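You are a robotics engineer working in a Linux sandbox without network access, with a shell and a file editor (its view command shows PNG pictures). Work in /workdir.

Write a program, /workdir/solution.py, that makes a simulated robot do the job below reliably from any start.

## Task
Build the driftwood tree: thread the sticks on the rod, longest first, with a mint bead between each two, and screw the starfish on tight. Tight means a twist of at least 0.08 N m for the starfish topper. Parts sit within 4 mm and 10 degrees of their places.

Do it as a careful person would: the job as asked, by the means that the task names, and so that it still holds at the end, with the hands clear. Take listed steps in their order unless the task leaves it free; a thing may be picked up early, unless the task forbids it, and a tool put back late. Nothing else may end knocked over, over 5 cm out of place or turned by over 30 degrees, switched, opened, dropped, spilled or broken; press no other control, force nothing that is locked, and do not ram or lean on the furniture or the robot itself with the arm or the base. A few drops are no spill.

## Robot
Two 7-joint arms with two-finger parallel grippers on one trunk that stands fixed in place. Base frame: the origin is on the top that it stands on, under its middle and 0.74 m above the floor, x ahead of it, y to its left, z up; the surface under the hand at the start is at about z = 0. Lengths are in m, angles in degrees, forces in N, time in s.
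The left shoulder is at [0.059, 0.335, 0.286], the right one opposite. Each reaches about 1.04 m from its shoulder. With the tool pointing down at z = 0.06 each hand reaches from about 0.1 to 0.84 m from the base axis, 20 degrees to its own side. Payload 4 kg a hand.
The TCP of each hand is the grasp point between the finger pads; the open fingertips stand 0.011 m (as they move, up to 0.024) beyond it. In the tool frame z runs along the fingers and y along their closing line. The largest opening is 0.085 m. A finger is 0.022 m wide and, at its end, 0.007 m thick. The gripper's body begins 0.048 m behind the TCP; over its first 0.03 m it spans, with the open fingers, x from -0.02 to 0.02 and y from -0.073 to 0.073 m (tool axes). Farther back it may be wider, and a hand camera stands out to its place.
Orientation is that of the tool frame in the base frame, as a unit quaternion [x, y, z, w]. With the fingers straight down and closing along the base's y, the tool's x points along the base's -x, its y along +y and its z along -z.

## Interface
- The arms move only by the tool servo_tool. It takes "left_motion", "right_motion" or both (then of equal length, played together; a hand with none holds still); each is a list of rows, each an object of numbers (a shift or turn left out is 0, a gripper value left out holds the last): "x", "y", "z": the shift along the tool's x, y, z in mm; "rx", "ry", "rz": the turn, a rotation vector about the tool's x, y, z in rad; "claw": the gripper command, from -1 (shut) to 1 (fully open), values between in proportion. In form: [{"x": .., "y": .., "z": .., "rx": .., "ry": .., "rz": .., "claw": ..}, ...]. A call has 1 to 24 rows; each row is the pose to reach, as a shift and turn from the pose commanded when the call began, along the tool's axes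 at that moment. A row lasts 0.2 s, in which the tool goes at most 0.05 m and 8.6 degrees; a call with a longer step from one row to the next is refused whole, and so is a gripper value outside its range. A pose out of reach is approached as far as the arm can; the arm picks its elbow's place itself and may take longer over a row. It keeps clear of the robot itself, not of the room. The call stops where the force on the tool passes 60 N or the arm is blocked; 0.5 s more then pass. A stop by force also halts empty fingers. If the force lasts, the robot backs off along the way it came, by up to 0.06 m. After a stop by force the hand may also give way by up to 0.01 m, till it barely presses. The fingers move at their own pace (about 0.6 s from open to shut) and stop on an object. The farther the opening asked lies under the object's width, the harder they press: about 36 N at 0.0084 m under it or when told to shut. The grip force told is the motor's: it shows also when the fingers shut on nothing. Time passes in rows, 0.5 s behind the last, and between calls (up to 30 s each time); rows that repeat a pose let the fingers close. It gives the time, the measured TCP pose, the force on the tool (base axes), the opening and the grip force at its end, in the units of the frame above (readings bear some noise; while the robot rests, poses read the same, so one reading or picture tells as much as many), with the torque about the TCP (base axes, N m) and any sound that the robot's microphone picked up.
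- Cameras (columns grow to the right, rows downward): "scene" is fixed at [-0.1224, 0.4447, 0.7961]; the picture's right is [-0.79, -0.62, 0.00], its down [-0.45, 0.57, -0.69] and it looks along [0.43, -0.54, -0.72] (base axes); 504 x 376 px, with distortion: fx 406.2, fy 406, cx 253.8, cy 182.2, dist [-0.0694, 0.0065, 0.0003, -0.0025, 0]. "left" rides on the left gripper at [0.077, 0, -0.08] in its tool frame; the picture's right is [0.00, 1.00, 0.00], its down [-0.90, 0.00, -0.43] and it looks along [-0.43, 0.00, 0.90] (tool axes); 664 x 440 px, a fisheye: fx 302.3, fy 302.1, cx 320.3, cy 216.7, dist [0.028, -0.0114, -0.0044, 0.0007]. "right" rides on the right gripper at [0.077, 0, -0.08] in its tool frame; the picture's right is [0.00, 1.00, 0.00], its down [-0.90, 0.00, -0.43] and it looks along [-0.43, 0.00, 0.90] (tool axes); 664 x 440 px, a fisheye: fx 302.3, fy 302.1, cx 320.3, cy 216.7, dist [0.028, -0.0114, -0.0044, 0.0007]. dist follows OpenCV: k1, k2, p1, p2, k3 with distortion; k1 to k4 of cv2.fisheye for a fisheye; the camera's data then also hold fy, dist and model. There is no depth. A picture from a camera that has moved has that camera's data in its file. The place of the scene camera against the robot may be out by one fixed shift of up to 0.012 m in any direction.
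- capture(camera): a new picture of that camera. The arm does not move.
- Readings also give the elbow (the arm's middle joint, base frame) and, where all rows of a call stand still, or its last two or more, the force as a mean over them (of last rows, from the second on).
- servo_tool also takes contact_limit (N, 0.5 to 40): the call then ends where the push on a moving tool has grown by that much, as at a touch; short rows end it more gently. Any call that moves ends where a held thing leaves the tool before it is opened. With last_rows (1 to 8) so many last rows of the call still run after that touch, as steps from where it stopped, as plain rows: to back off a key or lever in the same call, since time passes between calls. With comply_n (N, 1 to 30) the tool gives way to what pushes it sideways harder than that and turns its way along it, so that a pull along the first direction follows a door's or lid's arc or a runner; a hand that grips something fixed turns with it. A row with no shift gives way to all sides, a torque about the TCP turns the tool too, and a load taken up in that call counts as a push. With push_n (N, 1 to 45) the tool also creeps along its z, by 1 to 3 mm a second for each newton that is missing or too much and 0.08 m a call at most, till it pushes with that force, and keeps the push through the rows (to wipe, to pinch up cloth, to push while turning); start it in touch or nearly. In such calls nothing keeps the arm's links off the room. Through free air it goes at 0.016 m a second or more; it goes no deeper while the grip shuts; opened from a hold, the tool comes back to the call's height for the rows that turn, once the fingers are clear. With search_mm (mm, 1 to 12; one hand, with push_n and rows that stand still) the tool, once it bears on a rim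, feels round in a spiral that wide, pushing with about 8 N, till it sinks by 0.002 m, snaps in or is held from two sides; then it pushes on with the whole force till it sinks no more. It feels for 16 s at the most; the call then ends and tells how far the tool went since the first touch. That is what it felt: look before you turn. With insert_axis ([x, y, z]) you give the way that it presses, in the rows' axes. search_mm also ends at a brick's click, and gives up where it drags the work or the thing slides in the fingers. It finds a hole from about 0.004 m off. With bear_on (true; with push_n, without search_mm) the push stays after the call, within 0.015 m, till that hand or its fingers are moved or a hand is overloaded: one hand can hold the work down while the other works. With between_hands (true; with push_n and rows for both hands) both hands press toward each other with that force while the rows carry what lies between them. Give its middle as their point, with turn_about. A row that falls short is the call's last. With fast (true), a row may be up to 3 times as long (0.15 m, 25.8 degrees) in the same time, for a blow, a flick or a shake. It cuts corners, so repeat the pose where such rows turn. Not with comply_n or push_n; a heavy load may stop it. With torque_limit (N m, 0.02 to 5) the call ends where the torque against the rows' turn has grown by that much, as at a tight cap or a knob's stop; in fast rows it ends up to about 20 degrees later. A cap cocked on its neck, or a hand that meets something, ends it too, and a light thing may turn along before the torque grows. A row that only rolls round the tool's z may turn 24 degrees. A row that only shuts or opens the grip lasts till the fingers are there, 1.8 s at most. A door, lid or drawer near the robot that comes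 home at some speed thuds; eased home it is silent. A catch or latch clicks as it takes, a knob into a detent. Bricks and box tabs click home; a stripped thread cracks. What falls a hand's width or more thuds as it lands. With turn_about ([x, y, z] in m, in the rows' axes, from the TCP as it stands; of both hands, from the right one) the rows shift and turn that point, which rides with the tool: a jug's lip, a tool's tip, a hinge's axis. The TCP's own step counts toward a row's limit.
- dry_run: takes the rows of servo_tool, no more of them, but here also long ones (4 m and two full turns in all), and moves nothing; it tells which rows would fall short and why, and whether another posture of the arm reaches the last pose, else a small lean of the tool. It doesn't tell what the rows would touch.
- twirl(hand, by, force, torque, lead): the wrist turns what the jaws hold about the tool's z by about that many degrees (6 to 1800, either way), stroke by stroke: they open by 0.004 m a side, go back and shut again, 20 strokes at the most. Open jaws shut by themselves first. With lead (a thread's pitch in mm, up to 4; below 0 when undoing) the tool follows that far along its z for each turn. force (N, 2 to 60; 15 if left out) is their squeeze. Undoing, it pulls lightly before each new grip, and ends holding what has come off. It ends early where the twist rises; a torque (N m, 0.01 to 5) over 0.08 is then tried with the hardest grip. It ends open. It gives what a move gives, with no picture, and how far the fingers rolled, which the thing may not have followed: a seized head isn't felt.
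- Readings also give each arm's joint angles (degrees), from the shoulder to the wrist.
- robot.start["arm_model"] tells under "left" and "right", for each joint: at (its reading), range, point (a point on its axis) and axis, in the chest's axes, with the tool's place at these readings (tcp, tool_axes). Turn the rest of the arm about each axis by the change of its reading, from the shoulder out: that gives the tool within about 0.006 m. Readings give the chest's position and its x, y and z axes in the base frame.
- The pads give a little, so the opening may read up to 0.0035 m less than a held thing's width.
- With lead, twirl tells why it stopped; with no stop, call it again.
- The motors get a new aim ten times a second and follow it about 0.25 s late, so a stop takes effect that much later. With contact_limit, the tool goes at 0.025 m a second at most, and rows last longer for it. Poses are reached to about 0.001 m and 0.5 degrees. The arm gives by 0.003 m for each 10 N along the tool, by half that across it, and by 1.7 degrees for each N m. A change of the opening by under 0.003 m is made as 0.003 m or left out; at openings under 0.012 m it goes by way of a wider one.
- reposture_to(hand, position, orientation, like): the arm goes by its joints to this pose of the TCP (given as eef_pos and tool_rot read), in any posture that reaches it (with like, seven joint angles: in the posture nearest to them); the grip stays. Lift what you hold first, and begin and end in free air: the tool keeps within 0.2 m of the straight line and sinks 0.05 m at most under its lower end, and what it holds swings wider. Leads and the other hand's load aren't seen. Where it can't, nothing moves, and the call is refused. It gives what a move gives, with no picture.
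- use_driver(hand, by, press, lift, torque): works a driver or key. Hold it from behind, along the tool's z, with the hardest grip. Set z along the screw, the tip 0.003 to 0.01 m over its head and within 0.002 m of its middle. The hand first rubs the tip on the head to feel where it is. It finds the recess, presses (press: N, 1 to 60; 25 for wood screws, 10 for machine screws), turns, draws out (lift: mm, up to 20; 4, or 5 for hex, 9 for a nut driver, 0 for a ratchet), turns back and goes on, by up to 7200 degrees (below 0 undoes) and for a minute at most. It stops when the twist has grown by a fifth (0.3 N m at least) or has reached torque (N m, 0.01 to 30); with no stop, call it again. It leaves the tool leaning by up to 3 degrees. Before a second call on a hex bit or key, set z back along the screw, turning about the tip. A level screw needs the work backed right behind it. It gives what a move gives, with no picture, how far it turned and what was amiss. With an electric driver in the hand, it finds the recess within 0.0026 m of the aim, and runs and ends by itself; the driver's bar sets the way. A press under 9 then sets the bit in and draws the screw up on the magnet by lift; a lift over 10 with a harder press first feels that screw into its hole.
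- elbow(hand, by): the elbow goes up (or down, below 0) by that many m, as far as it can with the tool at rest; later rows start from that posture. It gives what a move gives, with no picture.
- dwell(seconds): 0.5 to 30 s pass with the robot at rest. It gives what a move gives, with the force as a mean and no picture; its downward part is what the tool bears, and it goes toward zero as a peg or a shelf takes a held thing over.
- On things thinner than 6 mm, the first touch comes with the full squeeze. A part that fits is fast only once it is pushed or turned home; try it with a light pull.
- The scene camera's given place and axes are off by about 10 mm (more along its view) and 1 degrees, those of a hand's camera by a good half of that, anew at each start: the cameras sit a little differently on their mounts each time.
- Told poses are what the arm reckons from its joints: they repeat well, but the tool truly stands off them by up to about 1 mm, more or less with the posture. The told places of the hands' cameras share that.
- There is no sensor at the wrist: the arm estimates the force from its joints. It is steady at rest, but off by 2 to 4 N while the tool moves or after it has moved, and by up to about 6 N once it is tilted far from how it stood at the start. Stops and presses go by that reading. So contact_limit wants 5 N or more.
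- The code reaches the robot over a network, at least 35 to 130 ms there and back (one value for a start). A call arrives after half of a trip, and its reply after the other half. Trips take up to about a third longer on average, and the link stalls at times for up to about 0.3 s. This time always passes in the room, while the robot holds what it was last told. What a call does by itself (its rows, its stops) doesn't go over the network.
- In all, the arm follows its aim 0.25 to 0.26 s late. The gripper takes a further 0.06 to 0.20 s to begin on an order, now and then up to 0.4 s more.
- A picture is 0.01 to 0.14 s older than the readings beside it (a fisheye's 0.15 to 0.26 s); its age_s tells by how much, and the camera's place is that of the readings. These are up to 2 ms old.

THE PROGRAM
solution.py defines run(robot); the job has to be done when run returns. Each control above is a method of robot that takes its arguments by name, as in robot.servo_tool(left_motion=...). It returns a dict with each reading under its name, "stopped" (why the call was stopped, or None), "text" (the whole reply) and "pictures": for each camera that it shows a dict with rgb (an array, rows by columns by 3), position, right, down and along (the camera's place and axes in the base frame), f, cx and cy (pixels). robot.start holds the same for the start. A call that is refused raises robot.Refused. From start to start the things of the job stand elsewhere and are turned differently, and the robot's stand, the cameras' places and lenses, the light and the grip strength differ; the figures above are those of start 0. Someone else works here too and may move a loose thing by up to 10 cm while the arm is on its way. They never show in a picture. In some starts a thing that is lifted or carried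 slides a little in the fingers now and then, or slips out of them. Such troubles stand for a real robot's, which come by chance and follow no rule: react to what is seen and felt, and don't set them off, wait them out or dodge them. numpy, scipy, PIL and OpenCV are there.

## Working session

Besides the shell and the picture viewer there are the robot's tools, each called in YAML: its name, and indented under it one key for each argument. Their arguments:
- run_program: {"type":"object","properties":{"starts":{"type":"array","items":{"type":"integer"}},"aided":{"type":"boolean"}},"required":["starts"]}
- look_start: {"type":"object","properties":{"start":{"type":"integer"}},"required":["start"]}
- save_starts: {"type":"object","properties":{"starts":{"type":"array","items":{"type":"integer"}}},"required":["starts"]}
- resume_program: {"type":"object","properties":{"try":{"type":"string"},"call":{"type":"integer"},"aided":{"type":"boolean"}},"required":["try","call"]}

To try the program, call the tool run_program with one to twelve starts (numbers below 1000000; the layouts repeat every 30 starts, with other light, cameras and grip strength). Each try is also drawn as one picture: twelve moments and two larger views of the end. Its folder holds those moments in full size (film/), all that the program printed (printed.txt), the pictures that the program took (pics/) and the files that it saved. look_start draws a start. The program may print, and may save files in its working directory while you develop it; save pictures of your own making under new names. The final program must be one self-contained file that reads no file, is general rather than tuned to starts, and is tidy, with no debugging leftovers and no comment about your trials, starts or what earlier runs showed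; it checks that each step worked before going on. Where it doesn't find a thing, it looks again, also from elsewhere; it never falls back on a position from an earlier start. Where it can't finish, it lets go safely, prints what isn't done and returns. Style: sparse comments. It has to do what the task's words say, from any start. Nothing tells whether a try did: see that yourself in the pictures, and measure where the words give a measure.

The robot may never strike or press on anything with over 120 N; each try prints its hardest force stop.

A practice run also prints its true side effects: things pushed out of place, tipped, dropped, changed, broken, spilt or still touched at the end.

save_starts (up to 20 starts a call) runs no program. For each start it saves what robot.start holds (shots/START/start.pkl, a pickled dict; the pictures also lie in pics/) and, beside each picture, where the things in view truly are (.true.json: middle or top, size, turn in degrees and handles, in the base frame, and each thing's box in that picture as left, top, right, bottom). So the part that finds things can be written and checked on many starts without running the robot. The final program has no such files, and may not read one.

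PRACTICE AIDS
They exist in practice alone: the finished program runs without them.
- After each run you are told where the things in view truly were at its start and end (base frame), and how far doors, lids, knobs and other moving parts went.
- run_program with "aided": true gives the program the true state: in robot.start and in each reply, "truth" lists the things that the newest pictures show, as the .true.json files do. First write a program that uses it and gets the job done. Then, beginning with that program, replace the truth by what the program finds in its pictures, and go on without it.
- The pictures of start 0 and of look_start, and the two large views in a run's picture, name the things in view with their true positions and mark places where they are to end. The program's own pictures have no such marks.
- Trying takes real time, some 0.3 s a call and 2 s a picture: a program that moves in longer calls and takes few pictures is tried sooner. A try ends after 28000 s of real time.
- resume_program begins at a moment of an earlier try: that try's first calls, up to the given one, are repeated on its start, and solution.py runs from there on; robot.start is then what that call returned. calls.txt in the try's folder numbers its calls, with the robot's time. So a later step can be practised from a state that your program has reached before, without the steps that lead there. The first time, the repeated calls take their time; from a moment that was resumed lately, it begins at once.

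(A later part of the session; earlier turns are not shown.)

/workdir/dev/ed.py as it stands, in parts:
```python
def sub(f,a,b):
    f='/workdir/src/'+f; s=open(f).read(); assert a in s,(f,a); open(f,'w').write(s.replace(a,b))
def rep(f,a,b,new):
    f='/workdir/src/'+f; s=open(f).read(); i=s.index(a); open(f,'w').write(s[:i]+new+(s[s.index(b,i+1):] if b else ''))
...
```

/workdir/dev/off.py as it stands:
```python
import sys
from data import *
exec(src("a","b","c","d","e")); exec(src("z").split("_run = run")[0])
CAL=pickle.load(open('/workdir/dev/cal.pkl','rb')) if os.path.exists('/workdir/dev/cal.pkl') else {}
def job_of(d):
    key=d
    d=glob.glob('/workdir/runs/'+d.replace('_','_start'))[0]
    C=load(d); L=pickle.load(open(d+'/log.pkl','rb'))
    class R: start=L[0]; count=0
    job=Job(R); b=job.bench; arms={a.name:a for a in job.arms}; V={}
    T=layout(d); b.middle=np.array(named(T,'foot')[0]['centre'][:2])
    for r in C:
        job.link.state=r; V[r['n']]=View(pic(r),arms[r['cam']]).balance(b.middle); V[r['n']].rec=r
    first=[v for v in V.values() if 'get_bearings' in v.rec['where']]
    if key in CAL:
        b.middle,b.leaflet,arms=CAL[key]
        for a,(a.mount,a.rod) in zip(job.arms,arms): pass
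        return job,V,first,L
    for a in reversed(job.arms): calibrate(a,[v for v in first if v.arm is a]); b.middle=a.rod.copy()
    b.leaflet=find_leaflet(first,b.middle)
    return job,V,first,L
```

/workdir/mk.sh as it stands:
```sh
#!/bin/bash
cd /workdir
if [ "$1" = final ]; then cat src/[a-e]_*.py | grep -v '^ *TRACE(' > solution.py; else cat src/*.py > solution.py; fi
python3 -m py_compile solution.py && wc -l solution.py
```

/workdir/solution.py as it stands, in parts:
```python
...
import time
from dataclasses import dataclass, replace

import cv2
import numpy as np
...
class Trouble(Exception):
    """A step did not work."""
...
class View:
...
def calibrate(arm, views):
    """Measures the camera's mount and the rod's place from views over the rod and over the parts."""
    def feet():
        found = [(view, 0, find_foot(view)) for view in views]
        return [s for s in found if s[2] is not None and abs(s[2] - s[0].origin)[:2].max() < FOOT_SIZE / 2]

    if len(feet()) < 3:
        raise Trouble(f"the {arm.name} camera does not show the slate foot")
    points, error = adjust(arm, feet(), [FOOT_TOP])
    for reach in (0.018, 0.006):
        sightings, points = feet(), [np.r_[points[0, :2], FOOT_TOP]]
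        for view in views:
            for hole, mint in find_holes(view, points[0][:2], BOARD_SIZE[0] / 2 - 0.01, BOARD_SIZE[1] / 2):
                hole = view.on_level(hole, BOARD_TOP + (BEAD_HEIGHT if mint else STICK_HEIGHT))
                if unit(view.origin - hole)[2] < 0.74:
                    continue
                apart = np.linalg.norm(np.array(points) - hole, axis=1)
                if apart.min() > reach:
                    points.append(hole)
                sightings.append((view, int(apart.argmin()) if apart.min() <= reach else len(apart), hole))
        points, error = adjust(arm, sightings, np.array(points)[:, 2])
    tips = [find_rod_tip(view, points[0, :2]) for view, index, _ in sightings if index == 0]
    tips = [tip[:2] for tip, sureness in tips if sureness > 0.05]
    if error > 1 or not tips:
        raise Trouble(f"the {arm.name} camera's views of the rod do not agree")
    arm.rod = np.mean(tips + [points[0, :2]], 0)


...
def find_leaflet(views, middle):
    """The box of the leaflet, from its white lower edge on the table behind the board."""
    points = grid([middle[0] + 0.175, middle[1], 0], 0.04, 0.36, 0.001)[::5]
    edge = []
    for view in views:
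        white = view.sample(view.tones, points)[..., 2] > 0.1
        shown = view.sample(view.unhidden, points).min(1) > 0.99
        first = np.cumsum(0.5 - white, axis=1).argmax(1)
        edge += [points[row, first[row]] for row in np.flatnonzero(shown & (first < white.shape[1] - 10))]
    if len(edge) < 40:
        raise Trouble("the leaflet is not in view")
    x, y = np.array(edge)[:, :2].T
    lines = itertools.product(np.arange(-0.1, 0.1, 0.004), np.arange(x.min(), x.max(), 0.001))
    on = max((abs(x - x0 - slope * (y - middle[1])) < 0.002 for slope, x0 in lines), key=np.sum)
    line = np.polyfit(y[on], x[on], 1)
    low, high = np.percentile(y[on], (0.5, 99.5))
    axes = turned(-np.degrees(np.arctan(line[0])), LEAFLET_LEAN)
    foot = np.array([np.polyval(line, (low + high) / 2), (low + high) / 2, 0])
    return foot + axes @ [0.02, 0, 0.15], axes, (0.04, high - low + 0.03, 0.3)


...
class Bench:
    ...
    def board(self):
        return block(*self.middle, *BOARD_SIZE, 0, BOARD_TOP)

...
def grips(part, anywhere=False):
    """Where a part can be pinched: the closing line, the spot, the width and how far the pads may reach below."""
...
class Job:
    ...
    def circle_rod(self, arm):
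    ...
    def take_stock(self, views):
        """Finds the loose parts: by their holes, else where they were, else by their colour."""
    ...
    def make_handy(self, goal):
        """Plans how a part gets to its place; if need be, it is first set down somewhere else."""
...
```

```bash
cd /workdir && sed -n 900,1200p solution.py
```

```text
            balls = np.r_[balls, arm.load.balls]
        return self.leeway(arm, poses, balls, self.ground() + self.obstacles() + arm_boxes(self.other(arm)))

    def route(self, arm, goal):
        """Corners of a clear way from where the hand is to the goal."""
        start = arm.pose
        gaps, rooms = self.clearance(arm, np.array([start, goal]))

        def clear(corners):
            poses = np.concatenate([steps(a, b, 0.012, 3.0) for a, b in zip(corners, corners[1:])])
            if joint_room(arm_posture(arm.side, poses)[2]).min() < min(0, rooms.min()) - 1:
                return False
            gone = np.cumsum(np.linalg.norm(np.diff(poses, axis=0, prepend=[start]) * REACH, axis=1))
            wanted = np.minimum(gaps[0] + 0.15 * gone, gaps[1] + 0.15 * (gone[-1] - gone)) - 0.004
            return (self.clearance(arm, poses)[0] >= np.minimum(wanted, 0.018)).all()

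        def length(corners):
            return np.linalg.norm(np.diff(corners, axis=0) * REACH, axis=1).sum()

        turn = wrap(goal[3] - start[3])
        ends = [np.r_[goal[:3], start[3] + t, goal[4:]] for t in (turn, turn - np.copysign(360, turn))]
        scatter = np.random.default_rng(0)
        for spread in (0, 0.3, 0.6, 1, 1, 1):
            ways = []
            for end in ends:
                ways.append([start, end])
                for lift in (0, 0.03, 0.07) if spread == 0 else scatter.uniform(-0.15, 0.15, 60):
                    height = max(start[2], end[2]) + lift
                    up, over = (shifted(p, UP * max(0, height - p[2])) for p in (start, end))
                    via = (up + over) / 2 + spread * scatter.normal([0.04, 0, 0.06, 0, 0, 0], [0.09, 0.12, 0.08, 25, 22, 0])
                    ways += [[start, up, via, over, end], [start, up, via, end], [start, via, over, end]]
            for way in sorted(ways, key=length):
                if clear(way):
                    return way
        raise Trouble(f"the {arm.name} hand has no clear way")

    def travel(self, arm, goal):
        """Goes to a pose in stages, short enough to keep the elbow in its place."""
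        way = self.route(arm, goal)
        stride = 0.04 if arm.load is None else 0.025
        poses = np.concatenate([steps(a, b, stride) for a, b in zip(way, way[1:]) if not np.allclose(a, b)] + [way[-1:]])
        swing = np.cumsum(abs(np.diff(arm_posture(arm.side, np.r_[way[:1], poses])[2], axis=0)).max(1))
        stages = swing * np.ceil(swing[-1] / 40) // (swing[-1] + 1)
        for stage in np.unique(stages):
            arm.raise_elbow(self.clearance(arm, arm.pose[None])[0][0])
            stopped = arm.follow(poses[stages == stage])
            if arm.load is not None and arm.slipped:
                raise Trouble(f"the {arm.load.kind} slipped out of the fingers")
            if stopped:
                raise Trouble(f"the {arm.name} hand was stopped: {stopped}")
        if np.linalg.norm(arm.pose[:3] - goal[:3]) > 0.008:
            raise Trouble(f"the {arm.name} hand fell short")


@dataclass
class Grasp:
    """A way to take a part. held is the part in the tool frame, bite how far inside their edges the pads touch it."""
    arm: Arm
    part: Part
    held: Part
    width: float
    bite: float

    @property
    def pose(self):
        return self.held.carrier(self.part.centre, self.part.axes)

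    def resembles(self, other):
        change = self.pose - other.pose
        return np.linalg.norm(change[:2]) < 0.018 and abs(wrap(change[3], 180)) < 25


def grips(part, anywhere=False):
    """Where a part can be pinched: the closing line, the spot, the width and how far the pads may reach below."""
    x, y, _ = part.axes.T
    if part.kind == "starfish":
        found = [(y, part.centre, part.size[1], 0.022)]
        found += [(unit(a - b), (a + b) / 2, np.linalg.norm(a - b) + 0.003, 0.009)
                  for a, b in itertools.combinations(part.tips, 2) if anywhere]
    elif part.kind == "stick":
        offsets = np.linspace(-1, 1, 7) * (part.size[0] / 2 - 0.012) if anywhere else [0]
        found = [(heading(part.yaw + 90), part.centre + offset * x, STICK_WIDTH, 0.007) for offset in offsets]
    else:
        lines = [heading(a) for a in range(0, 180, 15)] if part.upright else [x]
        found = [(line, part.centre, BEAD_WIDTH, 0.01) for line in lines]
    return [(way * line, *more) for line, *more in found for way in (1, -1) if abs(line[2]) < 0.7]


def leans_for(part):
    """Leans at which the rod passes the hand while it holds a part at its place."""
    if part.kind == "starfish":
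        return (0,)
    depth = ROD_TOP - part.centre[2]
    return (12, 26, 36, 40)[int(depth > 0.05) + int(depth > 0.108):]


def column(pose, height):
    return np.array([shifted(pose, UP * height * share) for share in (0, 0.2, 0.5, 1)])


def merit(gaps, rooms, enough=0.015):
    if gaps.min() < 0.001 or rooms.min() < 0:
        return -np.inf
    return 2 * min(gaps.min() / enough, 1) + min(rooms.min() / 25, 1)


def ranked(options):
    return sorted((option for option in options if option[0] > -np.inf), key=lambda option: -option[0])


class Planner:
    """Chooses grasps and places."""

    def __init__(self, bench):
        self.bench = bench

    def vantage(self, arm, target, way, heights):
        """A pose whose camera looks down on a target from a side, or None."""
        bench = self.bench
        for height in heights:
            eye = target + height * UP + 0.08 * heading(way)
            poses = np.array([pose_with(CAMERA_AT, eye, yaw, lean) for yaw in range(0, 360, 15) for lean in range(-35, 11, 15)])
            gaps, rooms = bench.leeway(arm, poses, hand_balls(0.085), bench.obstacles() + arm_boxes(bench.other(arm)))
            aim = tool_axes(poses) @ CAMERA_AXES[:, 2] @ unit(target - eye)
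            usable = (gaps > 0.025) & (rooms > 5) & (aim > 0.88)
            if usable.any():
                scores = 10 * aim + np.minimum(rooms / 25, 1) - abs(wrap(poses[:, 3] - arm.pose[3])) / 200
                return poses[usable][scores[usable].argmax()]
        return None

    def grasp(self, arm, part, grip, lean, aside=0.0):
        """The hand on a grip, with its pads' lowest corner just clear of what the part rests on."""
        line, place, width, reach = grip
        slope = np.degrees(np.arcsin(line[2]))
        give = 5 if part.kind == "starfish" else 15
        tool = turned(bearing(line) - 90, 0, slope - np.clip(slope, -give, give)) @ turned(0, -lean) @ FINGERS_DOWN
        place = place - UP * width / 2 * (abs(line[2]) - abs(tool[2, 1]))
        ground = part.bottom[2] if part.sure else ground_under(place, self.bench.middle)
        reach = np.clip(place[2] - ground - 0.0013 - (width / 2 + 0.007) * abs(tool[2, 1]), 0.005, reach)
        sin, cos = np.sin(np.radians(abs(lean))), np.cos(np.radians(lean))
        least_bite = 0.002 if part.kind == "stick" else 0.0035
        x = max(0.0, PAD_HALF - (reach - least_bite * cos) / (sin + 1e-9)) + aside
        bite = (reach - (PAD_HALF - x) * sin) / cos
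        pad = [x if lean >= 0 else -x, 0, finger_tip(width) - bite]
        return Grasp(arm, part, part.in_tool(pose_from(place - tool @ pad, tool)), width, min(bite, PAD_HALF - abs(x)))

    def at_part(self, grasp, boxes):
        own_side = grasp.arm.side * (grasp.part.centre[1] - self.bench.middle[1]) > 0
        balls = hand_balls(grasp.width + SLACK)
        boxes = boxes + [(tip, np.eye(3), [0.003] * 3) for tip in grasp.part.tips]
        if ground_under(grasp.part.centre, self.bench.middle) < BOARD_TOP:
            boxes.append(self.bench.board())
        failures = sum(grasp.resembles(miss) for miss in self.bench.misses)
        return merit(*self.bench.leeway(grasp.arm, column(grasp.pose, HOVER), balls, boxes)) + 0.5 * own_side - 0.7 * failures

    def at_rod(self, goal, boxes):
        """For each arm and lean, how good the hand's headings are that set a part in its place."""
        scores = {}
        for arm, lean, grip in itertools.product(self.bench.arms, leans_for(goal), grips(goal)):
            grasp = self.grasp(arm, goal, grip, lean)
            poses = column(grasp.pose, ROD_TOP + 0.02 - goal.bottom[2])
            score = merit(*self.bench.leeway(arm, poses, hand_balls(grasp.width + SLACK), boxes), enough=0.03)
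            scores.setdefault((arm, lean), []).append((score - lean / 100, grasp.pose[3]))
        return scores

    def threadings(self, part, endings, boxes):
        """Ways to bring an upright part onto the rod: merit, grasp and the hand's heading there."""
        for ((arm, lean), ends), grip in itertools.product(endings.items(), grips(part)):
            grasp = self.grasp(arm, part, grip, lean)
            yaw = grasp.pose[3]
            score, end = max((score - abs(wrap(end - yaw)) / 300, end) for score, end in ends)
            yield score + self.at_part(grasp, boxes), grasp, end

    def shifts(self, part, boxes, leans=range(-60, 51, 5), asides=(-0.006, -0.003, 0, 0.003, 0.006)):
        """Ways to set a part down elsewhere, upright if possible: merit, grasp and the roll that it will rest at."""
        rolls = {"stick": (0,), "bead": (0, 180, 90, -90), "starfish": (0, 90, -90)}[part.kind]
        for choice in itertools.product(self.bench.arms, [part], grips(part, anywhere=True), leans, asides):
            grasp = self.grasp(*choice)
            if grasp.bite < 0.0019:
                continue
            balls = hand_balls(grasp.width)
            score = self.at_part(grasp, boxes) + 300 * min(grasp.bite, 0.007) - abs(grasp.pose[4:]) @ [0.01, 0.02]
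            score -= 15 * np.linalg.norm(choice[2][1] - part.centre) * (part.kind == "stick")
            for roll in (0,) if part.sure else rolls:
                up = turned(0, 0, roll)[2]
                heights = (balls[:, :3] - grasp.held.centre) @ grasp.held.axes @ up - balls[:, 3] + abs(up) @ part.size / 2
                _, sideways, down = -grasp.held.axes @ up
                if down > 0.4 and heights[balls[:, 2] < -0.06].min() > 0.008:
                    awkward = 4 * (1 - down) ** 2 + abs(sideways) - 400 * min(heights.min(), 0)
                    yield score - awkward - 4 * (abs(roll) == 90), grasp, roll

    def best_threading(self, parts, goal):
        bench = self.bench
        endings = self.at_rod(goal, bench.surroundings(parts[0]))
        return ranked(option for part in parts for option in
                      self.threadings(part, endings, bench.obstacles(part, finished=goal.kind == "starfish")))[:1]

    def best_shift(self, parts):
        unlike = {}
        for _, grasp, roll in ranked(option for part in parts for option in self.shifts(part, self.bench.obstacles(part))):
            unlike.setdefault((grasp.arm, roll, *np.round(grasp.pose[3:] / 20)), (grasp, roll))
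        for grasp, roll in list(unlike.values())[:40]:
            if self.resting_place(grasp.arm, grasp.held, grasp.width, roll, grasp.part):
                return grasp, roll
        return None

    def blockers(self, part):
        """The loose parts without any one of which a hand could get at this one."""
        return [other for other in self.bench.loose if other is not part and np.linalg.norm(other.centre - part.centre) < 0.12
                and ranked(self.shifts(part, self.bench.obstacles(part, other), range(-45, 46, 15), (0,)))]

    def resting_place(self, arm, held, width, roll, instead_of=None):
        """The held part on a free spot of the board from where it can be taken further, or None."""
        bench = self.bench
        boxes, later = (bench.obstacles(instead_of, finished=finished) for finished in (False, held.kind == "starfish"))
        hand_rooms = [(part.centre + 0.1 * UP, turned(part.yaw), (0.06, 0.16 if part.kind == "stick" else 0.06, 0.14))
                      for part in bench.loose if part is not instead_of]
        height = abs(turned(0, 0, roll)[2]) @ held.size
        spots = grid([*bench.middle, BOARD_TOP + height / 2], 0.1, 0.28, 0.02).reshape(-1, 3)
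        options = []
        for axes in (turned(yaw, 0, roll) for yaw in range(0, 360, 15)):
            balls = replace(held, centre=np.zeros(3), axes=axes).balls + np.pad(spots, ((0, 0), (0, 1)))[:, None]
            poses = held.carrier(np.zeros(3), axes) + np.pad(spots, ((0, 0), (0, 3)))
            free = box_gaps(balls, later + hand_rooms)
            usable = (free > 0.008) & (joint_room(arm_posture(arm.side, poses)[2]) > 0)
            if usable.any():
                gaps, rooms = np.min([bench.leeway(arm, poses[usable] + [0, 0, lift, 0, 0, 0], hand_balls(width + SLACK), boxes)
                                      for lift in (0, HOVER)], 0)
                scores = np.clip([free[usable] / 0.06, gaps / 0.02, rooms / 15], 0, 1).prod(0)
                options += [(score, place, axes) for score, place in zip(scores, spots[usable]) if score > 0.04]
        np.random.default_rng(0).shuffle(options)
        endings = self.at_rod(next(part for part in bench.places[bench.built:] if part.size == held.size), [bench.leaflet])
        places = []
        for score, place, axes in ranked(options)[:300]:
            part = replace(held, centre=place, axes=axes, sure=False)
            onward = self.threadings(part, endings, later) if part.upright else self.shifts(part, boxes, (-45, 45), (0,))
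            places += [(2 * score + option[0], part) for option in ranked(onward)[:1]]
            if len(places) == 24:
                break
        return ranked(places)[0][1] if places else None


class Job:
    def __init__(self, robot):
        self.link = Link(robot)
        self.arms = [Arm(self.link, name) for name in SIDES]
        self.bench = Bench(self.arms)
        self.planner = Planner(self.bench)
        self.rounds = 0

    # Looking

    def look(self, arm):
        return arm.look().balance(self.bench.middle)

    def find_bench(self):
        for arm in self.arms:
            x, y, z = arm.pose[:3]
            arm.line(np.array([x, y, max(z, 0.35), 15 * arm.side, 0, 0]))
        for x, y, z in ((0.33, 0.22, 0.36), (0.36, 0.17, 0.42), (0.3, 0.27, 0.44)):
            views = []
            for arm in self.arms:
                arm.line(np.array([x, y * arm.side, z, 90 * arm.side, -25, 0]))
                arm.raise_elbow(np.inf)
                views.append(arm.look())
            feet = [foot for foot in map(find_foot, views) if foot is not None]
            if feet:
                self.bench.middle = np.mean(feet, 0)[:2]
                views = [view.balance(self.bench.middle) for view in views]
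                self.bench.leaflet = find_leaflet(views, self.bench.middle)
                return views
        raise Trouble("the slate foot is nowhere to be seen")

    def circle_rod(self, arm):
        self.clear_for(arm)
        views = []
        for yaw, lean, way in ((70, -15, -90), (110, -25, 0), (140, -8, 180), (190, -15, 90)):
            place = np.r_[self.bench.middle, ROD_TOP + 0.135] + 0.015 * heading(way * arm.side)
            self.bench.travel(arm, pose_with(CAMERA_AT, place, yaw * arm.side, lean))
            views.append(self.look(arm))
        return views

    def get_bearings(self):
        views = self.find_bench()
        for arm in reversed(self.arms):
            views += self.circle_rod(arm)
            calibrate(arm, [view for view in views if view.arm is arm])
            self.bench.middle = arm.rod.copy()
        self.bench.leaflet = find_leaflet(views, self.bench.middle)
        self.take_stock(views)

    def survey(self, arm, target, ways, heights):
        self.clear_for(arm)
        views = []
        for way in ways:
            pose = self.planner.vantage(arm, target, way, heights)
            if pose is not None:
                self.bench.travel(arm, pose)
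                arm.open(0.085)
                views.append(self.look(arm))
        return views
```

```bash
cd /workdir && sed -n 1200,1490p solution.py
```

```text
        return views

    def look_round(self):
        self.rounds += 1
        ways = 130 + 50 * self.rounds + np.array([0, 120, 240])
        views = [view for arm in self.arms for view in
                 self.survey(arm, np.r_[self.bench.middle + [0.04, 0.19 * arm.side], 0], ways, (0.42, 0.47))]
        with contextlib.suppress(Trouble):
            leaflet = find_leaflet(views, self.bench.middle)
            if abs(leaflet[2][1] - self.bench.leaflet[2][1]) < 0.03:
                self.bench.leaflet = leaflet
        self.take_stock(views)

    def looks(self, views, kind):
        """Each view with a mask of the known things that could hide such a part or pass for one."""
        bench = self.bench
        boxes = [padded(part) for part in bench.loose if part.sure] + bench.tree() + bench.fixtures()
        if kind == "stick":
            boxes += [bench.leaflet, block(*bench.middle + LABEL_AT, *LABEL_SIZE, 0, BOARD_TOP)]
        return [(view, view.clear_of(boxes)) for view in views]

    def take_stock(self, views):
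        """Finds the loose parts: by their holes, else where they were, else by their colour."""
        bench = self.bench
        seen = parts_with_holes(views, bench.middle)
        covered = [part for part in bench.loose if part.sure and part.kind == "stick" and any(shows(view, part) for view in views)]
        missing, bench.loose = bench.places[bench.built:], []
        for part in seen + covered:
            taken = [other.box for other in bench.loose if part in seen] + bench.tree() + [bench.leaflet]
            wanted = [goal for goal in missing if goal.size == part.size]
            if wanted and not bench.doubted(part) and box_gaps(np.r_[part.centre, 0.004][None, None], taken)[0] > 0:
                bench.loose.append(part)
                missing.remove(wanted[0])
        for goal in {goal.kind: goal for goal in reversed(missing)}.values():
            looks = self.looks(views, goal.kind)
            part = spot(goal, looks, bench.middle, bench.leaflet)
            if part:
                part, misfit = outline(part, looks, bench.middle)
                bench.loose.append(replace(part, sure=part.sure and misfit < 0.35 and not bench.doubted(part)))

    def inspect(self, part):
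        """Measures from close by how a part lies that is not sure."""
        bench = self.bench
        ways, heights = np.arange(45, 405, 90) + 20 * self.rounds, (0.2, 0.27, 0.34)
        arm = max(self.arms, key=lambda arm: arm.side * part.centre[1] + sum(
            self.planner.vantage(arm, part.centre, way, heights) is not None for way in ways))
        views = self.survey(arm, part.centre, ways, heights)
        found, misfit = outline(part, self.looks(views, part.kind), bench.middle)
        if misfit > 0.8:
            raise Trouble(f"the {part.kind} can't be made out")
        part.centre, part.axes, part.sure = found.centre, found.axes, found.sure

    def find_again(self, arm, part):
        view = self.look(arm)
        if part.kind == "starfish" or not part.sure:
            look = (view, view.unhidden) if part.sure else self.looks([view], part.kind)[0]
            found, misfit = fit_outline(part, [sight_of(part, *look)], guesses=[[1, 1, 1]], placing=lambda x: (
                part.centre + np.r_[x[:2], 0] / 1000, turned(x[2]) @ part.axes))
            near = [found] if misfit < (1.5 if part.kind == "stick" else 0.8) else []
        else:
            near = flat_parts(view, self.bench.middle, part.centre[:2], 0.02, 0.02, part.size[0])
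        near = [found for found in near if found.kind == part.kind and np.linalg.norm(found.centre - part.centre) < 0.01]
        if not near:
            raise Trouble(f"the {part.kind} is no longer where it was")
        if part.sure:
            part.centre, part.axes = near[0].centre, turned(wrap(near[0].yaw - part.yaw, 180)) @ part.axes

    # Moving

    def park(self, arm):
        goal = np.array([0.38, self.bench.middle[1] + 0.45 * arm.side, 0.26, 90 * arm.side, 0, 0])
        if np.linalg.norm(arm.pose[:3] - goal[:3]) > 0.02:
            self.bench.travel(arm, goal)
            arm.raise_elbow(np.inf)

    def clear_for(self, arm):
        self.park(self.bench.other(arm))

    def pick(self, grasp):
        arm, part = grasp.arm, grasp.part
        self.clear_for(arm)
        hover = shifted(grasp.pose, UP * HOVER)
        arm.open(grasp.width + SLACK)
        self.bench.travel(arm, hover)
        self.bench.misses.append(grasp)
        self.find_again(arm, part)
        try:
            arm.lower(grasp.pose, ((0.02, 0.008, 12), (0.005, 0.004, 8), (0, 0.0015, 8)))
            if arm.pose[2] > grasp.pose[2] + 0.004:
                raise Trouble(f"the fingers met something beside the {part.kind}")
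            if part.sure and not still_there(self.look(arm), part, self.bench.obstacles(part)):
                raise Trouble(f"the {part.kind} is not between the fingers")
            held = part.in_tool(arm.pose)
            arm.shut()
            if abs(arm.width - grasp.width) > (0.006 if part.sure or part.kind == "starfish" else grasp.width - 0.01):
                arm.open(grasp.width + SLACK)
                raise Trouble(f"the fingers missed the {part.kind}")
            arm.load = replace(grasp.held, centre=held.centre * [1, 0, 1] + grasp.held.centre * [0, 1, 0])
            self.bench.loose.remove(part)
            self.bench.misses.clear()
        finally:
            arm.line(hover, stride=0.015)
        arm.check_grip()

    def put_down(self, arm, roll=0):
        """Sets the load on a free spot; a stick held on edge is set aslant, so that it tips flat."""
        on_edge = arm.load.kind == "stick" and arm.width < (STICK_WIDTH + STICK_HEIGHT) / 2 - 0.002
        part = self.planner.resting_place(arm, arm.load, arm.width, 38 if on_edge else roll)
        if part is None:
            raise Trouble(f"there is no room for the {arm.load.kind}")
        goal = arm.load.carrier(part.centre, part.axes)
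        self.bench.travel(arm, shifted(goal, UP * HOVER))
        arm.lower(goal, ((0.012, 0.005, 10), (-0.008, 0.001, 6)))
        arm.let_go()
        if on_edge:
            arm.line(shifted(arm.pose, -0.028 * tool_axes(goal)[:, 2]), stride=0.004)
        arm.line(shifted(arm.pose, UP * HOVER), stride=0.015)

    # Building

    def make_handy(self, goal):
        """Plans how a part gets to its place; if need be, it is first set down somewhere else."""
        for _ in range(4):
            parts = [part for part in self.bench.loose if part.size == goal.size]
            if not parts:
                raise Trouble(f"the next {goal.kind} is not in view")
            if not any(part.sure for part in parts):
                self.inspect(parts[0])
            parts = [part for part in parts if part.sure] or parts
            plans = self.planner.best_threading(parts, goal) if parts[0].sure else []
            if plans:
                return plans[0]
            shift = self.planner.best_shift(parts) or self.planner.best_shift(self.planner.blockers(parts[0]))
            if shift is None:
                break
            grasp, roll = shift
            self.pick(grasp)
            self.put_down(grasp.arm, roll)
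            self.look_round()
        raise Trouble(f"no hand can bring the {goal.kind} to the rod")

    def bring_to_rod(self):
        """Holds the next part over the rod. Returns the arm and its pose with the part in place."""
        goal = self.bench.places[self.bench.built]
        score, grasp, yaw = self.make_handy(goal)
        arm, axes = grasp.arm, turned(yaw - grasp.pose[3]) @ grasp.part.axes
        self.pick(grasp)
        home = arm.load.carrier(np.r_[arm.rod, goal.centre[2]], axes)
        try:
            self.bench.travel(arm, shifted(home, UP * (ROD_TOP + 0.02 - goal.bottom[2])))
        except Trouble:
            # What slips right over the rod may well be on it.
            if not arm.slipped or np.linalg.norm(arm.pose[:2] - home[:2]) > 0.008:
                raise
        return arm, home

    def regain(self, arm, seats, width):
        """Feels down the rod for a part that left the fingers over it."""
        for seat in seats:
            if arm.pose[2] > seat[2] - 0.004:
                arm.open(0.06)
                arm.lower(seat, ((0.008, 0.008, 10), (0, 0.001, 6)))
                arm.open(width - 0.009)
                if arm.width > width - 0.004:
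                    return True
        return False

    def add_layer(self):
        arm, home = self.bring_to_rod()
        kind, width = arm.load.kind, arm.width
        depth = ROD_TOP - arm.load.in_room(home).bottom[2]
        seat = home.copy()
        try:
            for _ in range(6):
                if arm.slipped and not self.regain(arm, [shifted(seat, UP * (depth - STUD)), seat], width):
                    arm.load = None
                    raise Trouble(f"the {kind} slipped out of the fingers")
                stopped = arm.lower(seat, ((depth + 0.006, 0.003, 8), (depth - STUD - 0.005, 0.0015, 6),
                                           (0.008, 0.008, 10), (-0.008, 0.001, 6)))
                if arm.slipped:
                    continue
                if not stopped or arm.pose[2] < seat[2] + 0.005:
                    break
                arm.feel_for_hole(6)
                seat[:2] = arm.pose[:2]
                if np.linalg.norm(seat - home) > 0.009:
                    raise Trouble(f"the {kind} missed the rod")
            if abs(arm.pose[2] - home[2]) > 0.007:
                raise Trouble(f"the {kind} did not come to rest at its height")
            arm.let_go()
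            self.bench.built += 1
        finally:
            arm.line(shifted(seat, UP * (depth + 0.02)))

    def seat_starfish(self, arm, home):
        """Brings the socket over the rod's end: it then sits lower than it does on its rim."""
        arm.check_grip()
        rim = arm.touch(shifted(home, 0.0055 * tool_axes(home)[:, 1]), 0.009)
        sunk = rim - arm.touch(home, 0.009)
        for _ in range(2):
            if sunk < 0.002:
                arm.feel_for_hole(6)
                sunk = rim - arm.touch(arm.pose, 0)
        if not 0.002 <= sunk < 0.0055:
            raise Trouble("the starfish did not go onto the rod")

    def tighten(self, arm):
        """Gives the starfish half turns until its twist stops the hand twice in a row."""
        turn, stopped = 0, False
        while turn < 360 * STUD / PITCH:
            yaw = arm.pose[3]
            room = wrap(yaw - STROKE_ENDS[arm.name] - 90) + 90
            if stopped:
                if arm.screw(48, stride=2, twist=TIGHT):
                    return turn
                stopped = False
            elif room > 15:
                stopped = arm.screw(min(room, 180), stride=7.5, twist=SNUG)
            else:
                arm.open(0.08)
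                arm.follow(steps(arm.pose, np.r_[arm.rod, arm.pose[2], yaw + 180, 0, 0], 0.01, 7.6))
                arm.shut()
                if abs(arm.width - STAR_SIZE[1]) > 0.004:
                    raise Trouble("the starfish did not stay on the rod")
                continue
            turn += wrap(yaw - arm.pose[3] - 90) + 90
        raise Trouble("the starfish turns without getting tight")

    def top_off(self):
        arm, home = self.bring_to_rod()
        try:
            self.seat_starfish(arm, home)
            arm.load = None
            if self.tighten(arm) < 360 * 0.7 * (ROD_TOP - 0.003 - self.bench.places[-2].top[2]) / PITCH:
                raise Trouble("the starfish jams above the top stick")
            self.bench.built += 1
        finally:
            if arm.load is None:
                arm.open(0.08)
            arm.line(shifted(arm.pose, UP * HOVER))

    def insist(self, step):
        """Does a step; after a trouble it frees the hands, looks round and begins the step anew."""
        for tries_left in reversed(range(TRIES)):
            try:
                if tries_left < TRIES - 1:
                    self.free_hands()
                    self.look_round()
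                return step()
            except Trouble as trouble:
                if not tries_left:
                    raise

    def free_hands(self):
        for arm in self.arms:
            if arm.load is not None:
                arm.shut()
                if not arm.slipped:
                    self.put_down(arm)
            arm.load = None

    def build(self):
        bench = self.bench
        # The starfish must not stand where the branches will cover it.
        self.insist(lambda: self.make_handy(bench.places[-1]))
        while bench.built < len(bench.places) - 1:
            self.insist(self.add_layer)
        self.insist(self.top_off)

    def run(self):
        try:
            self.get_bearings()
            self.build()
            print("The tree is built and the starfish is tight.")
        except Trouble as trouble:
            layers = 2 * len(STICK_LENGTHS) - 1
            print(f"Not done: {layers - self.bench.built} of {layers} sticks and beads, and the starfish, because {trouble}.")
        if self.bench.leaflet is not None:
            for step in (self.free_hands, *(functools.partial(self.park, arm) for arm in self.arms)):
                with contextlib.suppress(Trouble):
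                    step()


def run(robot):
    Job(robot).run()
```

```bash
cd /workdir && cat dev/ed.py && cat src/z_debug.py && grep -n "TRACE(" src/[a-e]_*.py && cat dev/drops.txt; cat dev/resume.py
```

```text
def sub(f,a,b):
    f='/workdir/src/'+f; s=open(f).read(); assert a in s,(f,a); open(f,'w').write(s.replace(a,b))
def rep(f,a,b,new):
    f='/workdir/src/'+f; s=open(f).read(); i=s.index(a); open(f,'w').write(s[:i]+new+(s[s.index(b,i+1):] if b else ''))
A,B,C,D,E,Z='a_geom.py','b_see.py','c_arm.py','d_bench.py','e_job.py','z_debug.py'


import pickle, traceback
class Spy:
    def __init__(s, robot):
        s.r = robot; s.start = robot.start; s.Refused = robot.Refused; s.count = 0; s.log = []
        s.seen = robot.start.get("truth", []); s.everything = list(s.seen)
        s.keep("start", {}, robot.start)
    def keep(s, name, kw, o):
        rec = {k: v for k, v in o.items() if k != "pictures"}
        rec["pictures"] = {c: {k: v for k, v in p.items() if k != "rgb"} for c, p in o.get("pictures", {}).items()}
        rec.update(wall=time.time(), n=s.count, call=name, args=kw, where=[f.name for f in traceback.extract_stack()[-9:-2]])
        s.log.append(rec)
    def __getattr__(s, name):
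        def f(**kw):
            s.count += 1
            where = [f.name for f in traceback.extract_stack()]
            how = DROPS.get(s.job.bench.built)
            key = [k for k in kw if k.endswith("_motion")]
            if how and key and "follow" in where and any(a.load is not None for a in s.job.arms) and "pick" not in where and "make_handy" not in where:
                how[0] -= 1
                if how[0] < 0:
                    del DROPS[s.job.bench.built]
                    rows = kw[key[0]]
                    s.r.servo_tool(**{**kw, key[0]: rows[:max(1, int(len(rows) * how[1]))]})
                    s.r.servo_tool(**{key[0]: [{"claw": 0.6}] * 2})
                    o = dict(s.r.servo_tool(**{key[0]: [{"claw": -1 if how[2] else -0.75}] * 2}), stopped="FAKE the held thing left the tool")
                    s.count += 2; s.keep(name, kw, o); print("  #%d DROP" % s.count, where[-6:-3])
                    return o
            o = getattr(s.r, name)(**kw)
            s.keep(name, kw, o)
            if name == "capture":
                s.seen = o.get("truth", []); s.everything += s.seen
            for l in o.get("text", "").split("\n"):
                if l.startswith("heard") or ("search_mm" in kw and not l.startswith(("left", "right", "chest", "time"))): print("   #%d" % s.count, l)
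            return o
        return f
DROPS, RESUME, FAKE = {}, None, None
def TRACE(what, job, arm=None, part=None, *more):
    if what == "fit":
        print("  fit", arm.kind, np.round(arm.centre * 1000, 1), np.round(Rotation.from_matrix(arm.axes).as_euler("ZYX", degrees=True)), arm.sure, "misfit %.2f" % part); return
    spy = job.link.robot
    if what == "note":
        print("  #%d" % spy.count, arm, "" if part is None else part, *more); return
    if arm and part is None:
        if arm.load is None: return
        part = arm.load.in_room(arm.pose)
    if what == "stock":
        print("  #%d stock" % spy.count, " ".join("%s%d(%d,%d%s)" % (p.kind[:3], p.size[0] * 1000, *(p.centre[:2] - job.bench.middle) * 1000, "" if p.sure else ",T%d" % np.degrees(np.arccos(p.axes[2, 2]))) for p in sorted(job.bench.loose, key=lambda p: p.size[0])))
        return
    T = [t for t in spy.log[-1].get("truth", []) if part.kind in t["name"]]
    feet = [t for t in spy.everything if "foot" in t["name"]]
    if not T or not feet:
        return
    t = min(T, key=lambda t: np.linalg.norm(t["centre"] - part.centre))
    e = (t["centre"] - part.centre + np.r_[arm.rod - feet[0]["centre"][:2], 0]) @ turned(arm.pose[3])
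    print("  #%d %s: true-est" % (spy.count, what), np.round(e * 1000, 1), "yaw", "-" if part.kind == "bead" else round(wrap(t["yaw"] - part.yaw, 180)), "tilt", t["tilt"])
def setup(job):
    if RESUME:
        def bearings():
            b = job.bench; b.middle, b.leaflet, b.built, arms = pickle.loads(RESUME)
            for a, (a.mount, a.rod, a.board_tone) in zip(job.arms, arms): pass
            job.look_round()
        job.get_bearings = bearings
    if FAKE: FAKE(job)
_run = run
def run(robot):
    np.set_printoptions(suppress=True, linewidth=200)
    spy = Spy(robot)
    import io, contextlib
    buf = io.StringIO()
    try:
        with contextlib.redirect_stdout(buf):
            try:
                spy.job = job = Job(spy)
                setup(job)
                job.run()
            except Exception:
                print("CRASH", traceback.format_exc())
    finally:
        pickle.dump(spy.log, open("log.pkl", "wb"))
        open("out.txt", "w").write(buf.getvalue())
        print("\n".join(l[:150] for l in buf.getvalue().split("\n")[-3:]))
src/b_see.py:528:    TRACE("fit", None, found, misfit)
src/e_job.py:256:            TRACE("note", self, "leaflet", np.round(1000 * (leaflet[0] - self.bench.leaflet[0])), round(1000 * (leaflet[2][1] - self.bench.leaflet[2][1])))
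src/e_job.py:287:        TRACE("stock", self)
src/e_job.py:300:        TRACE("inspected", self, arm, part)
src/e_job.py:308:            TRACE("note", self, "misfit", round(misfit, 2), np.round(1000 * (found.centre - part.centre), 1))
src/e_job.py:317:        TRACE("found", self, arm, part)
src/e_job.py:346:            TRACE("note", self, "shut", arm.width, np.round(1000 * (arm.pose - grasp.pose)[:3], 1))
src/e_job.py:355:        TRACE("held", self, arm)
src/e_job.py:367:        TRACE("put", self, arm)
src/e_job.py:391:            TRACE("note", self, "RESCUE", grasp.part.kind, grasp.part.size[0], grasp.arm.name, np.round(grasp.pose[3:]), round(grasp.width, 3), "roll", roll)
src/e_job.py:401:        TRACE("note", self, "PLAN", self.bench.built, grasp.part.kind, round(score, 2), grasp.arm.name, np.round([*grasp.pose[3:5], yaw]), self.link.state["time"])
src/e_job.py:411:        TRACE("held", self, arm)
src/e_job.py:437:                TRACE("note", self, "lowered", "tip %.1f seat %.1f" % (1000 * (arm.pose[2] - home[2] - depth), 1000 * (arm.pose[2] - home[2])), arm.reading("wrist_force"))
src/e_job.py:444:                TRACE("note", self, "search", np.round((arm.pose[:3] - home[:3] - UP * depth) @ turned(home[3]) * 1000, 1), arm.reading("wrist_force"))
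src/e_job.py:447:            TRACE("held", self, arm)
src/e_job.py:460:        TRACE("note", self, "rim %.1f sunk %.1f" % (1000 * (rim - home[2]), 1000 * sunk))
src/e_job.py:464:                TRACE("note", self, "search", np.round((arm.pose[:3] - [*home[:2], rim]) @ turned(home[3]) * 1000, 1), arm.reading("wrist_force"))
src/e_job.py:466:                TRACE("note", self, "sunk %.1f" % (1000 * sunk))
src/e_job.py:467:        TRACE("held", self, arm)
src/e_job.py:479:                    TRACE("note", self, "tight", turn, wrap(yaw - arm.pose[3]))
src/e_job.py:484:                TRACE("note", self, "stroke", round(turn), stopped, np.round(arm.pose * [1000, 1000, 1000, 1, 1, 1], 1), arm.reading("wrist_force"), arm.reading("joint angles")[6])
src/e_job.py:517:                TRACE("note", self, "TROUBLE", trouble)

def FAKE(job):
    rng = np.random.default_rng(int(1e4 * job.link.state["left_eef_pos"][0]))
    for k in rng.choice(11, 4, replace=False):
        DROPS[int(k)] = [int(rng.choice([0, 0, 0, 1, 2, 3])), float(rng.uniform(0.05, 0.8)), rng.random() < 0.5]
    if rng.random() < 0.7: DROPS[11] = [0, float(rng.uniform(0.05, 0.5)), True]
    print(DROPS)
from off import *
# resume.py 019_63 built  -> appends the calibration of that run to solution.py
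job,V,first,L=job_of(sys.argv[1]); b=job.bench
open('/workdir/solution.py','a').write('\nRESUME = %r\n'%pickle.dumps((b.middle,b.leaflet,int(sys.argv[2]),[(a.mount,a.rod,a.board_tone) for a in job.arms])))
```

```bash
cd /workdir && cp -r src src_v3 && cd dev && cat > /tmp/e.py <<'EOF'
from ed import *
sub(B,'''    """The box of the leaflet, from its white lower edge on the table behind the board."""''','''    """The box of the leaflet, from its white lower edge on the table behind the board, or None."""''')
sub(B,'''        raise Trouble("the leaflet is not in view")''','''        return None''')
sub(B,'''    """Measures the camera's mount and the rod's place from views over the rod and over the parts."""''','''    """Measures the camera's mount. Returns the rod's place, or None if the views don't agree on it."""''')
sub(B,'''    if len(feet()) < 3:
        raise Trouble(f"the {arm.name} camera does not show the slate foot")
''','''    arm.mount = np.zeros(6)
    if len(feet()) < 3:
        return None
''')
sub(B,'''    if error > 1 or not tips:
        raise Trouble(f"the {arm.name} camera's views of the rod do not agree")
    arm.rod = np.mean(tips + [points[0, :2]], 0)
''','''    return np.mean(tips + [points[0, :2]], 0) if tips and error < 1 else None
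''')
sub(E,'''                self.bench.leaflet = find_leaflet(views, self.bench.middle)
                return views
        raise Trouble("the slate foot is nowhere to be seen")''','''                self.bench.leaflet = find_leaflet(views, self.bench.middle)
                if self.bench.leaflet:
                    return views
        raise Trouble("the slate foot or the leaflet is nowhere to be seen")''')
sub(E,'def circle_rod(self, arm):','def circle_rod(self, arm, height):')
sub(E,'ROD_TOP + 0.135]','ROD_TOP + height]')
sub(E,'''            views += self.circle_rod(arm)
            calibrate(arm, [view for view in views if view.arm is arm])
            self.bench.middle = arm.rod.copy()
        self.bench.leaflet = find_leaflet(views, self.bench.middle)
''','''            for height in (0.135, 0.15, 0.165):
                if arm.rod is None:
                    views += self.circle_rod(arm, height)
                    arm.rod = calibrate(arm, [view for view in views if view.arm is arm])
            if arm.rod is None:
                raise Trouble(f"the {arm.name} camera can't make out the rod")
            self.bench.middle = arm.rod.copy()
        self.bench.leaflet = find_leaflet(views, self.bench.middle) or self.bench.leaflet
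''')
rep(E,'''        with contextlib.suppress(Trouble):
            leaflet = find''','''        self.take_stock(views)''','''        leaflet = find_leaflet(views, self.bench.middle)
        if leaflet and np.allclose(leaflet[2], self.bench.leaflet[2], atol=0.03):
            self.bench.leaflet = leaflet
''')
sub(E,'score, grasp, yaw = self.make_handy(goal)','_, grasp, yaw = self.make_handy(goal)')
sub(E,'grasp.part.kind, round(score, 2), grasp.arm.name','grasp.part.kind, grasp.arm.name')
sub(E,'''        for choice in itertools.product(self.bench.arms, [part], grips(part, anywhere=True), leans, asides):
            grasp = self.grasp(*choice)
''','''        for arm, grip, lean, aside in itertools.product(self.bench.arms, grips(part, anywhere=True), leans, asides):
            grasp = self.grasp(arm, part, grip, lean, aside)
''')
sub(E,'choice[2][1] - part.centre','grip.place - part.centre')
sub(E,'''def grips(part, anywhere=False):
    """Where a part can be pinched: the closing line, the spot, the width and how far the pads may reach below."""
''','''def grips(part, anywhere=False):
''')
sub(E,'''@dataclass
class Grasp:''','''class Grip(NamedTuple):
    """Where a part can be pinched: the closing line, the spot, the width and how far the pads may reach below."""
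    line: np.ndarray
    place: np.ndarray
    width: float
    reach: float


@dataclass
class Grasp:''')
sub(E,'return [(way * line, *more) for line','return [Grip(way * line, *more) for line')
sub(A,'from dataclasses import dataclass, replace\n','from dataclasses import dataclass, replace\nfrom typing import NamedTuple\n')
sub(E,'''                if not tries_left:
                    raise
''','''                if not tries_left:
                    raise
                print(f"Starting this step again, because {trouble}.")
''')
EOF
PYTHONPATH=. python3 /tmp/e.py; cd ..; grep -n "calibrate\|find_leaflet" dev/*.py | head; ./mk.sh final; python3 -m pyflakes solution.py; awk 'length>120' solution.py | wc -l;  awk 'length>130' solution.py
```

```text
dev/e4.py:33:            leaflet = find_leaflet(views, self.bench.middle)
dev/off.py:19:    for a in reversed(job.arms): calibrate(a,[v for v in first if v.arm is a]); b.middle=a.rod.copy()
dev/off.py:20:    b.leaflet=find_leaflet(first,b.middle)
dev/t3.py:12:        t0=time.time(); P,e,S=calibrate(arm,V); M[d,h]=arm.mount,arm.rod
dev/t5.py:20:    t1=time.time(); lf=find_leaflet(V,b); t=named(T,'leaflet')[0]; f=lf[0]-lf[1]@[0.02,0,0.15]
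dev/t6.py:4:for h in SIDES: calibrate(A[h],[View(pic(c),A[h]).balance(b) for c in C if c['cam']==h and c['n']<47]); print(A[h].mount*1000,A[h].rod*1000)
dev/t7.py:3:def calibrated(d):
dev/t7.py:9:    for a in arms.values(): calibrate(a,[v for v in first if v.arm is a])
dev/t7.py:12:    V,arms,T,mid=calibrated('/workdir/runs/017_start63')
1496 solution.py
15
        covered = [part for part in bench.loose if part.sure and part.kind == "stick" and any(shows(view, part) for view in views)]
python3.13: No module named pyflakes
```

```bash
cd /workdir && sed -i 's/for a in reversed(job.arms): calibrate(a,/for a in reversed(job.arms): a.rod=calibrate(a,/' dev/off.py && cat dev/off.py
```

```text
import sys
from data import *
exec(src("a","b","c","d","e")); exec(src("z").split("_run = run")[0])
CAL=pickle.load(open('/workdir/dev/cal.pkl','rb')) if os.path.exists('/workdir/dev/cal.pkl') else {}
def job_of(d):
    key=d
    d=glob.glob('/workdir/runs/'+d.replace('_','_start'))[0]
    C=load(d); L=pickle.load(open(d+'/log.pkl','rb'))
    class R: start=L[0]; count=0
    job=Job(R); b=job.bench; arms={a.name:a for a in job.arms}; V={}
    T=layout(d); b.middle=np.array(named(T,'foot')[0]['centre'][:2])
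    for r in C:
        job.link.state=r; V[r['n']]=View(pic(r),arms[r['cam']]).balance(b.middle); V[r['n']].rec=r
    first=[v for v in V.values() if 'get_bearings' in v.rec['where']]
    if key in CAL:
        b.middle,b.leaflet,arms=CAL[key]
        for a,(a.mount,a.rod) in zip(job.arms,arms): pass
        return job,V,first,L
    for a in reversed(job.arms): a.rod=calibrate(a,[v for v in first if v.arm is a]); b.middle=a.rod.copy()
    b.leaflet=find_leaflet(first,b.middle)
    return job,V,first,L
```

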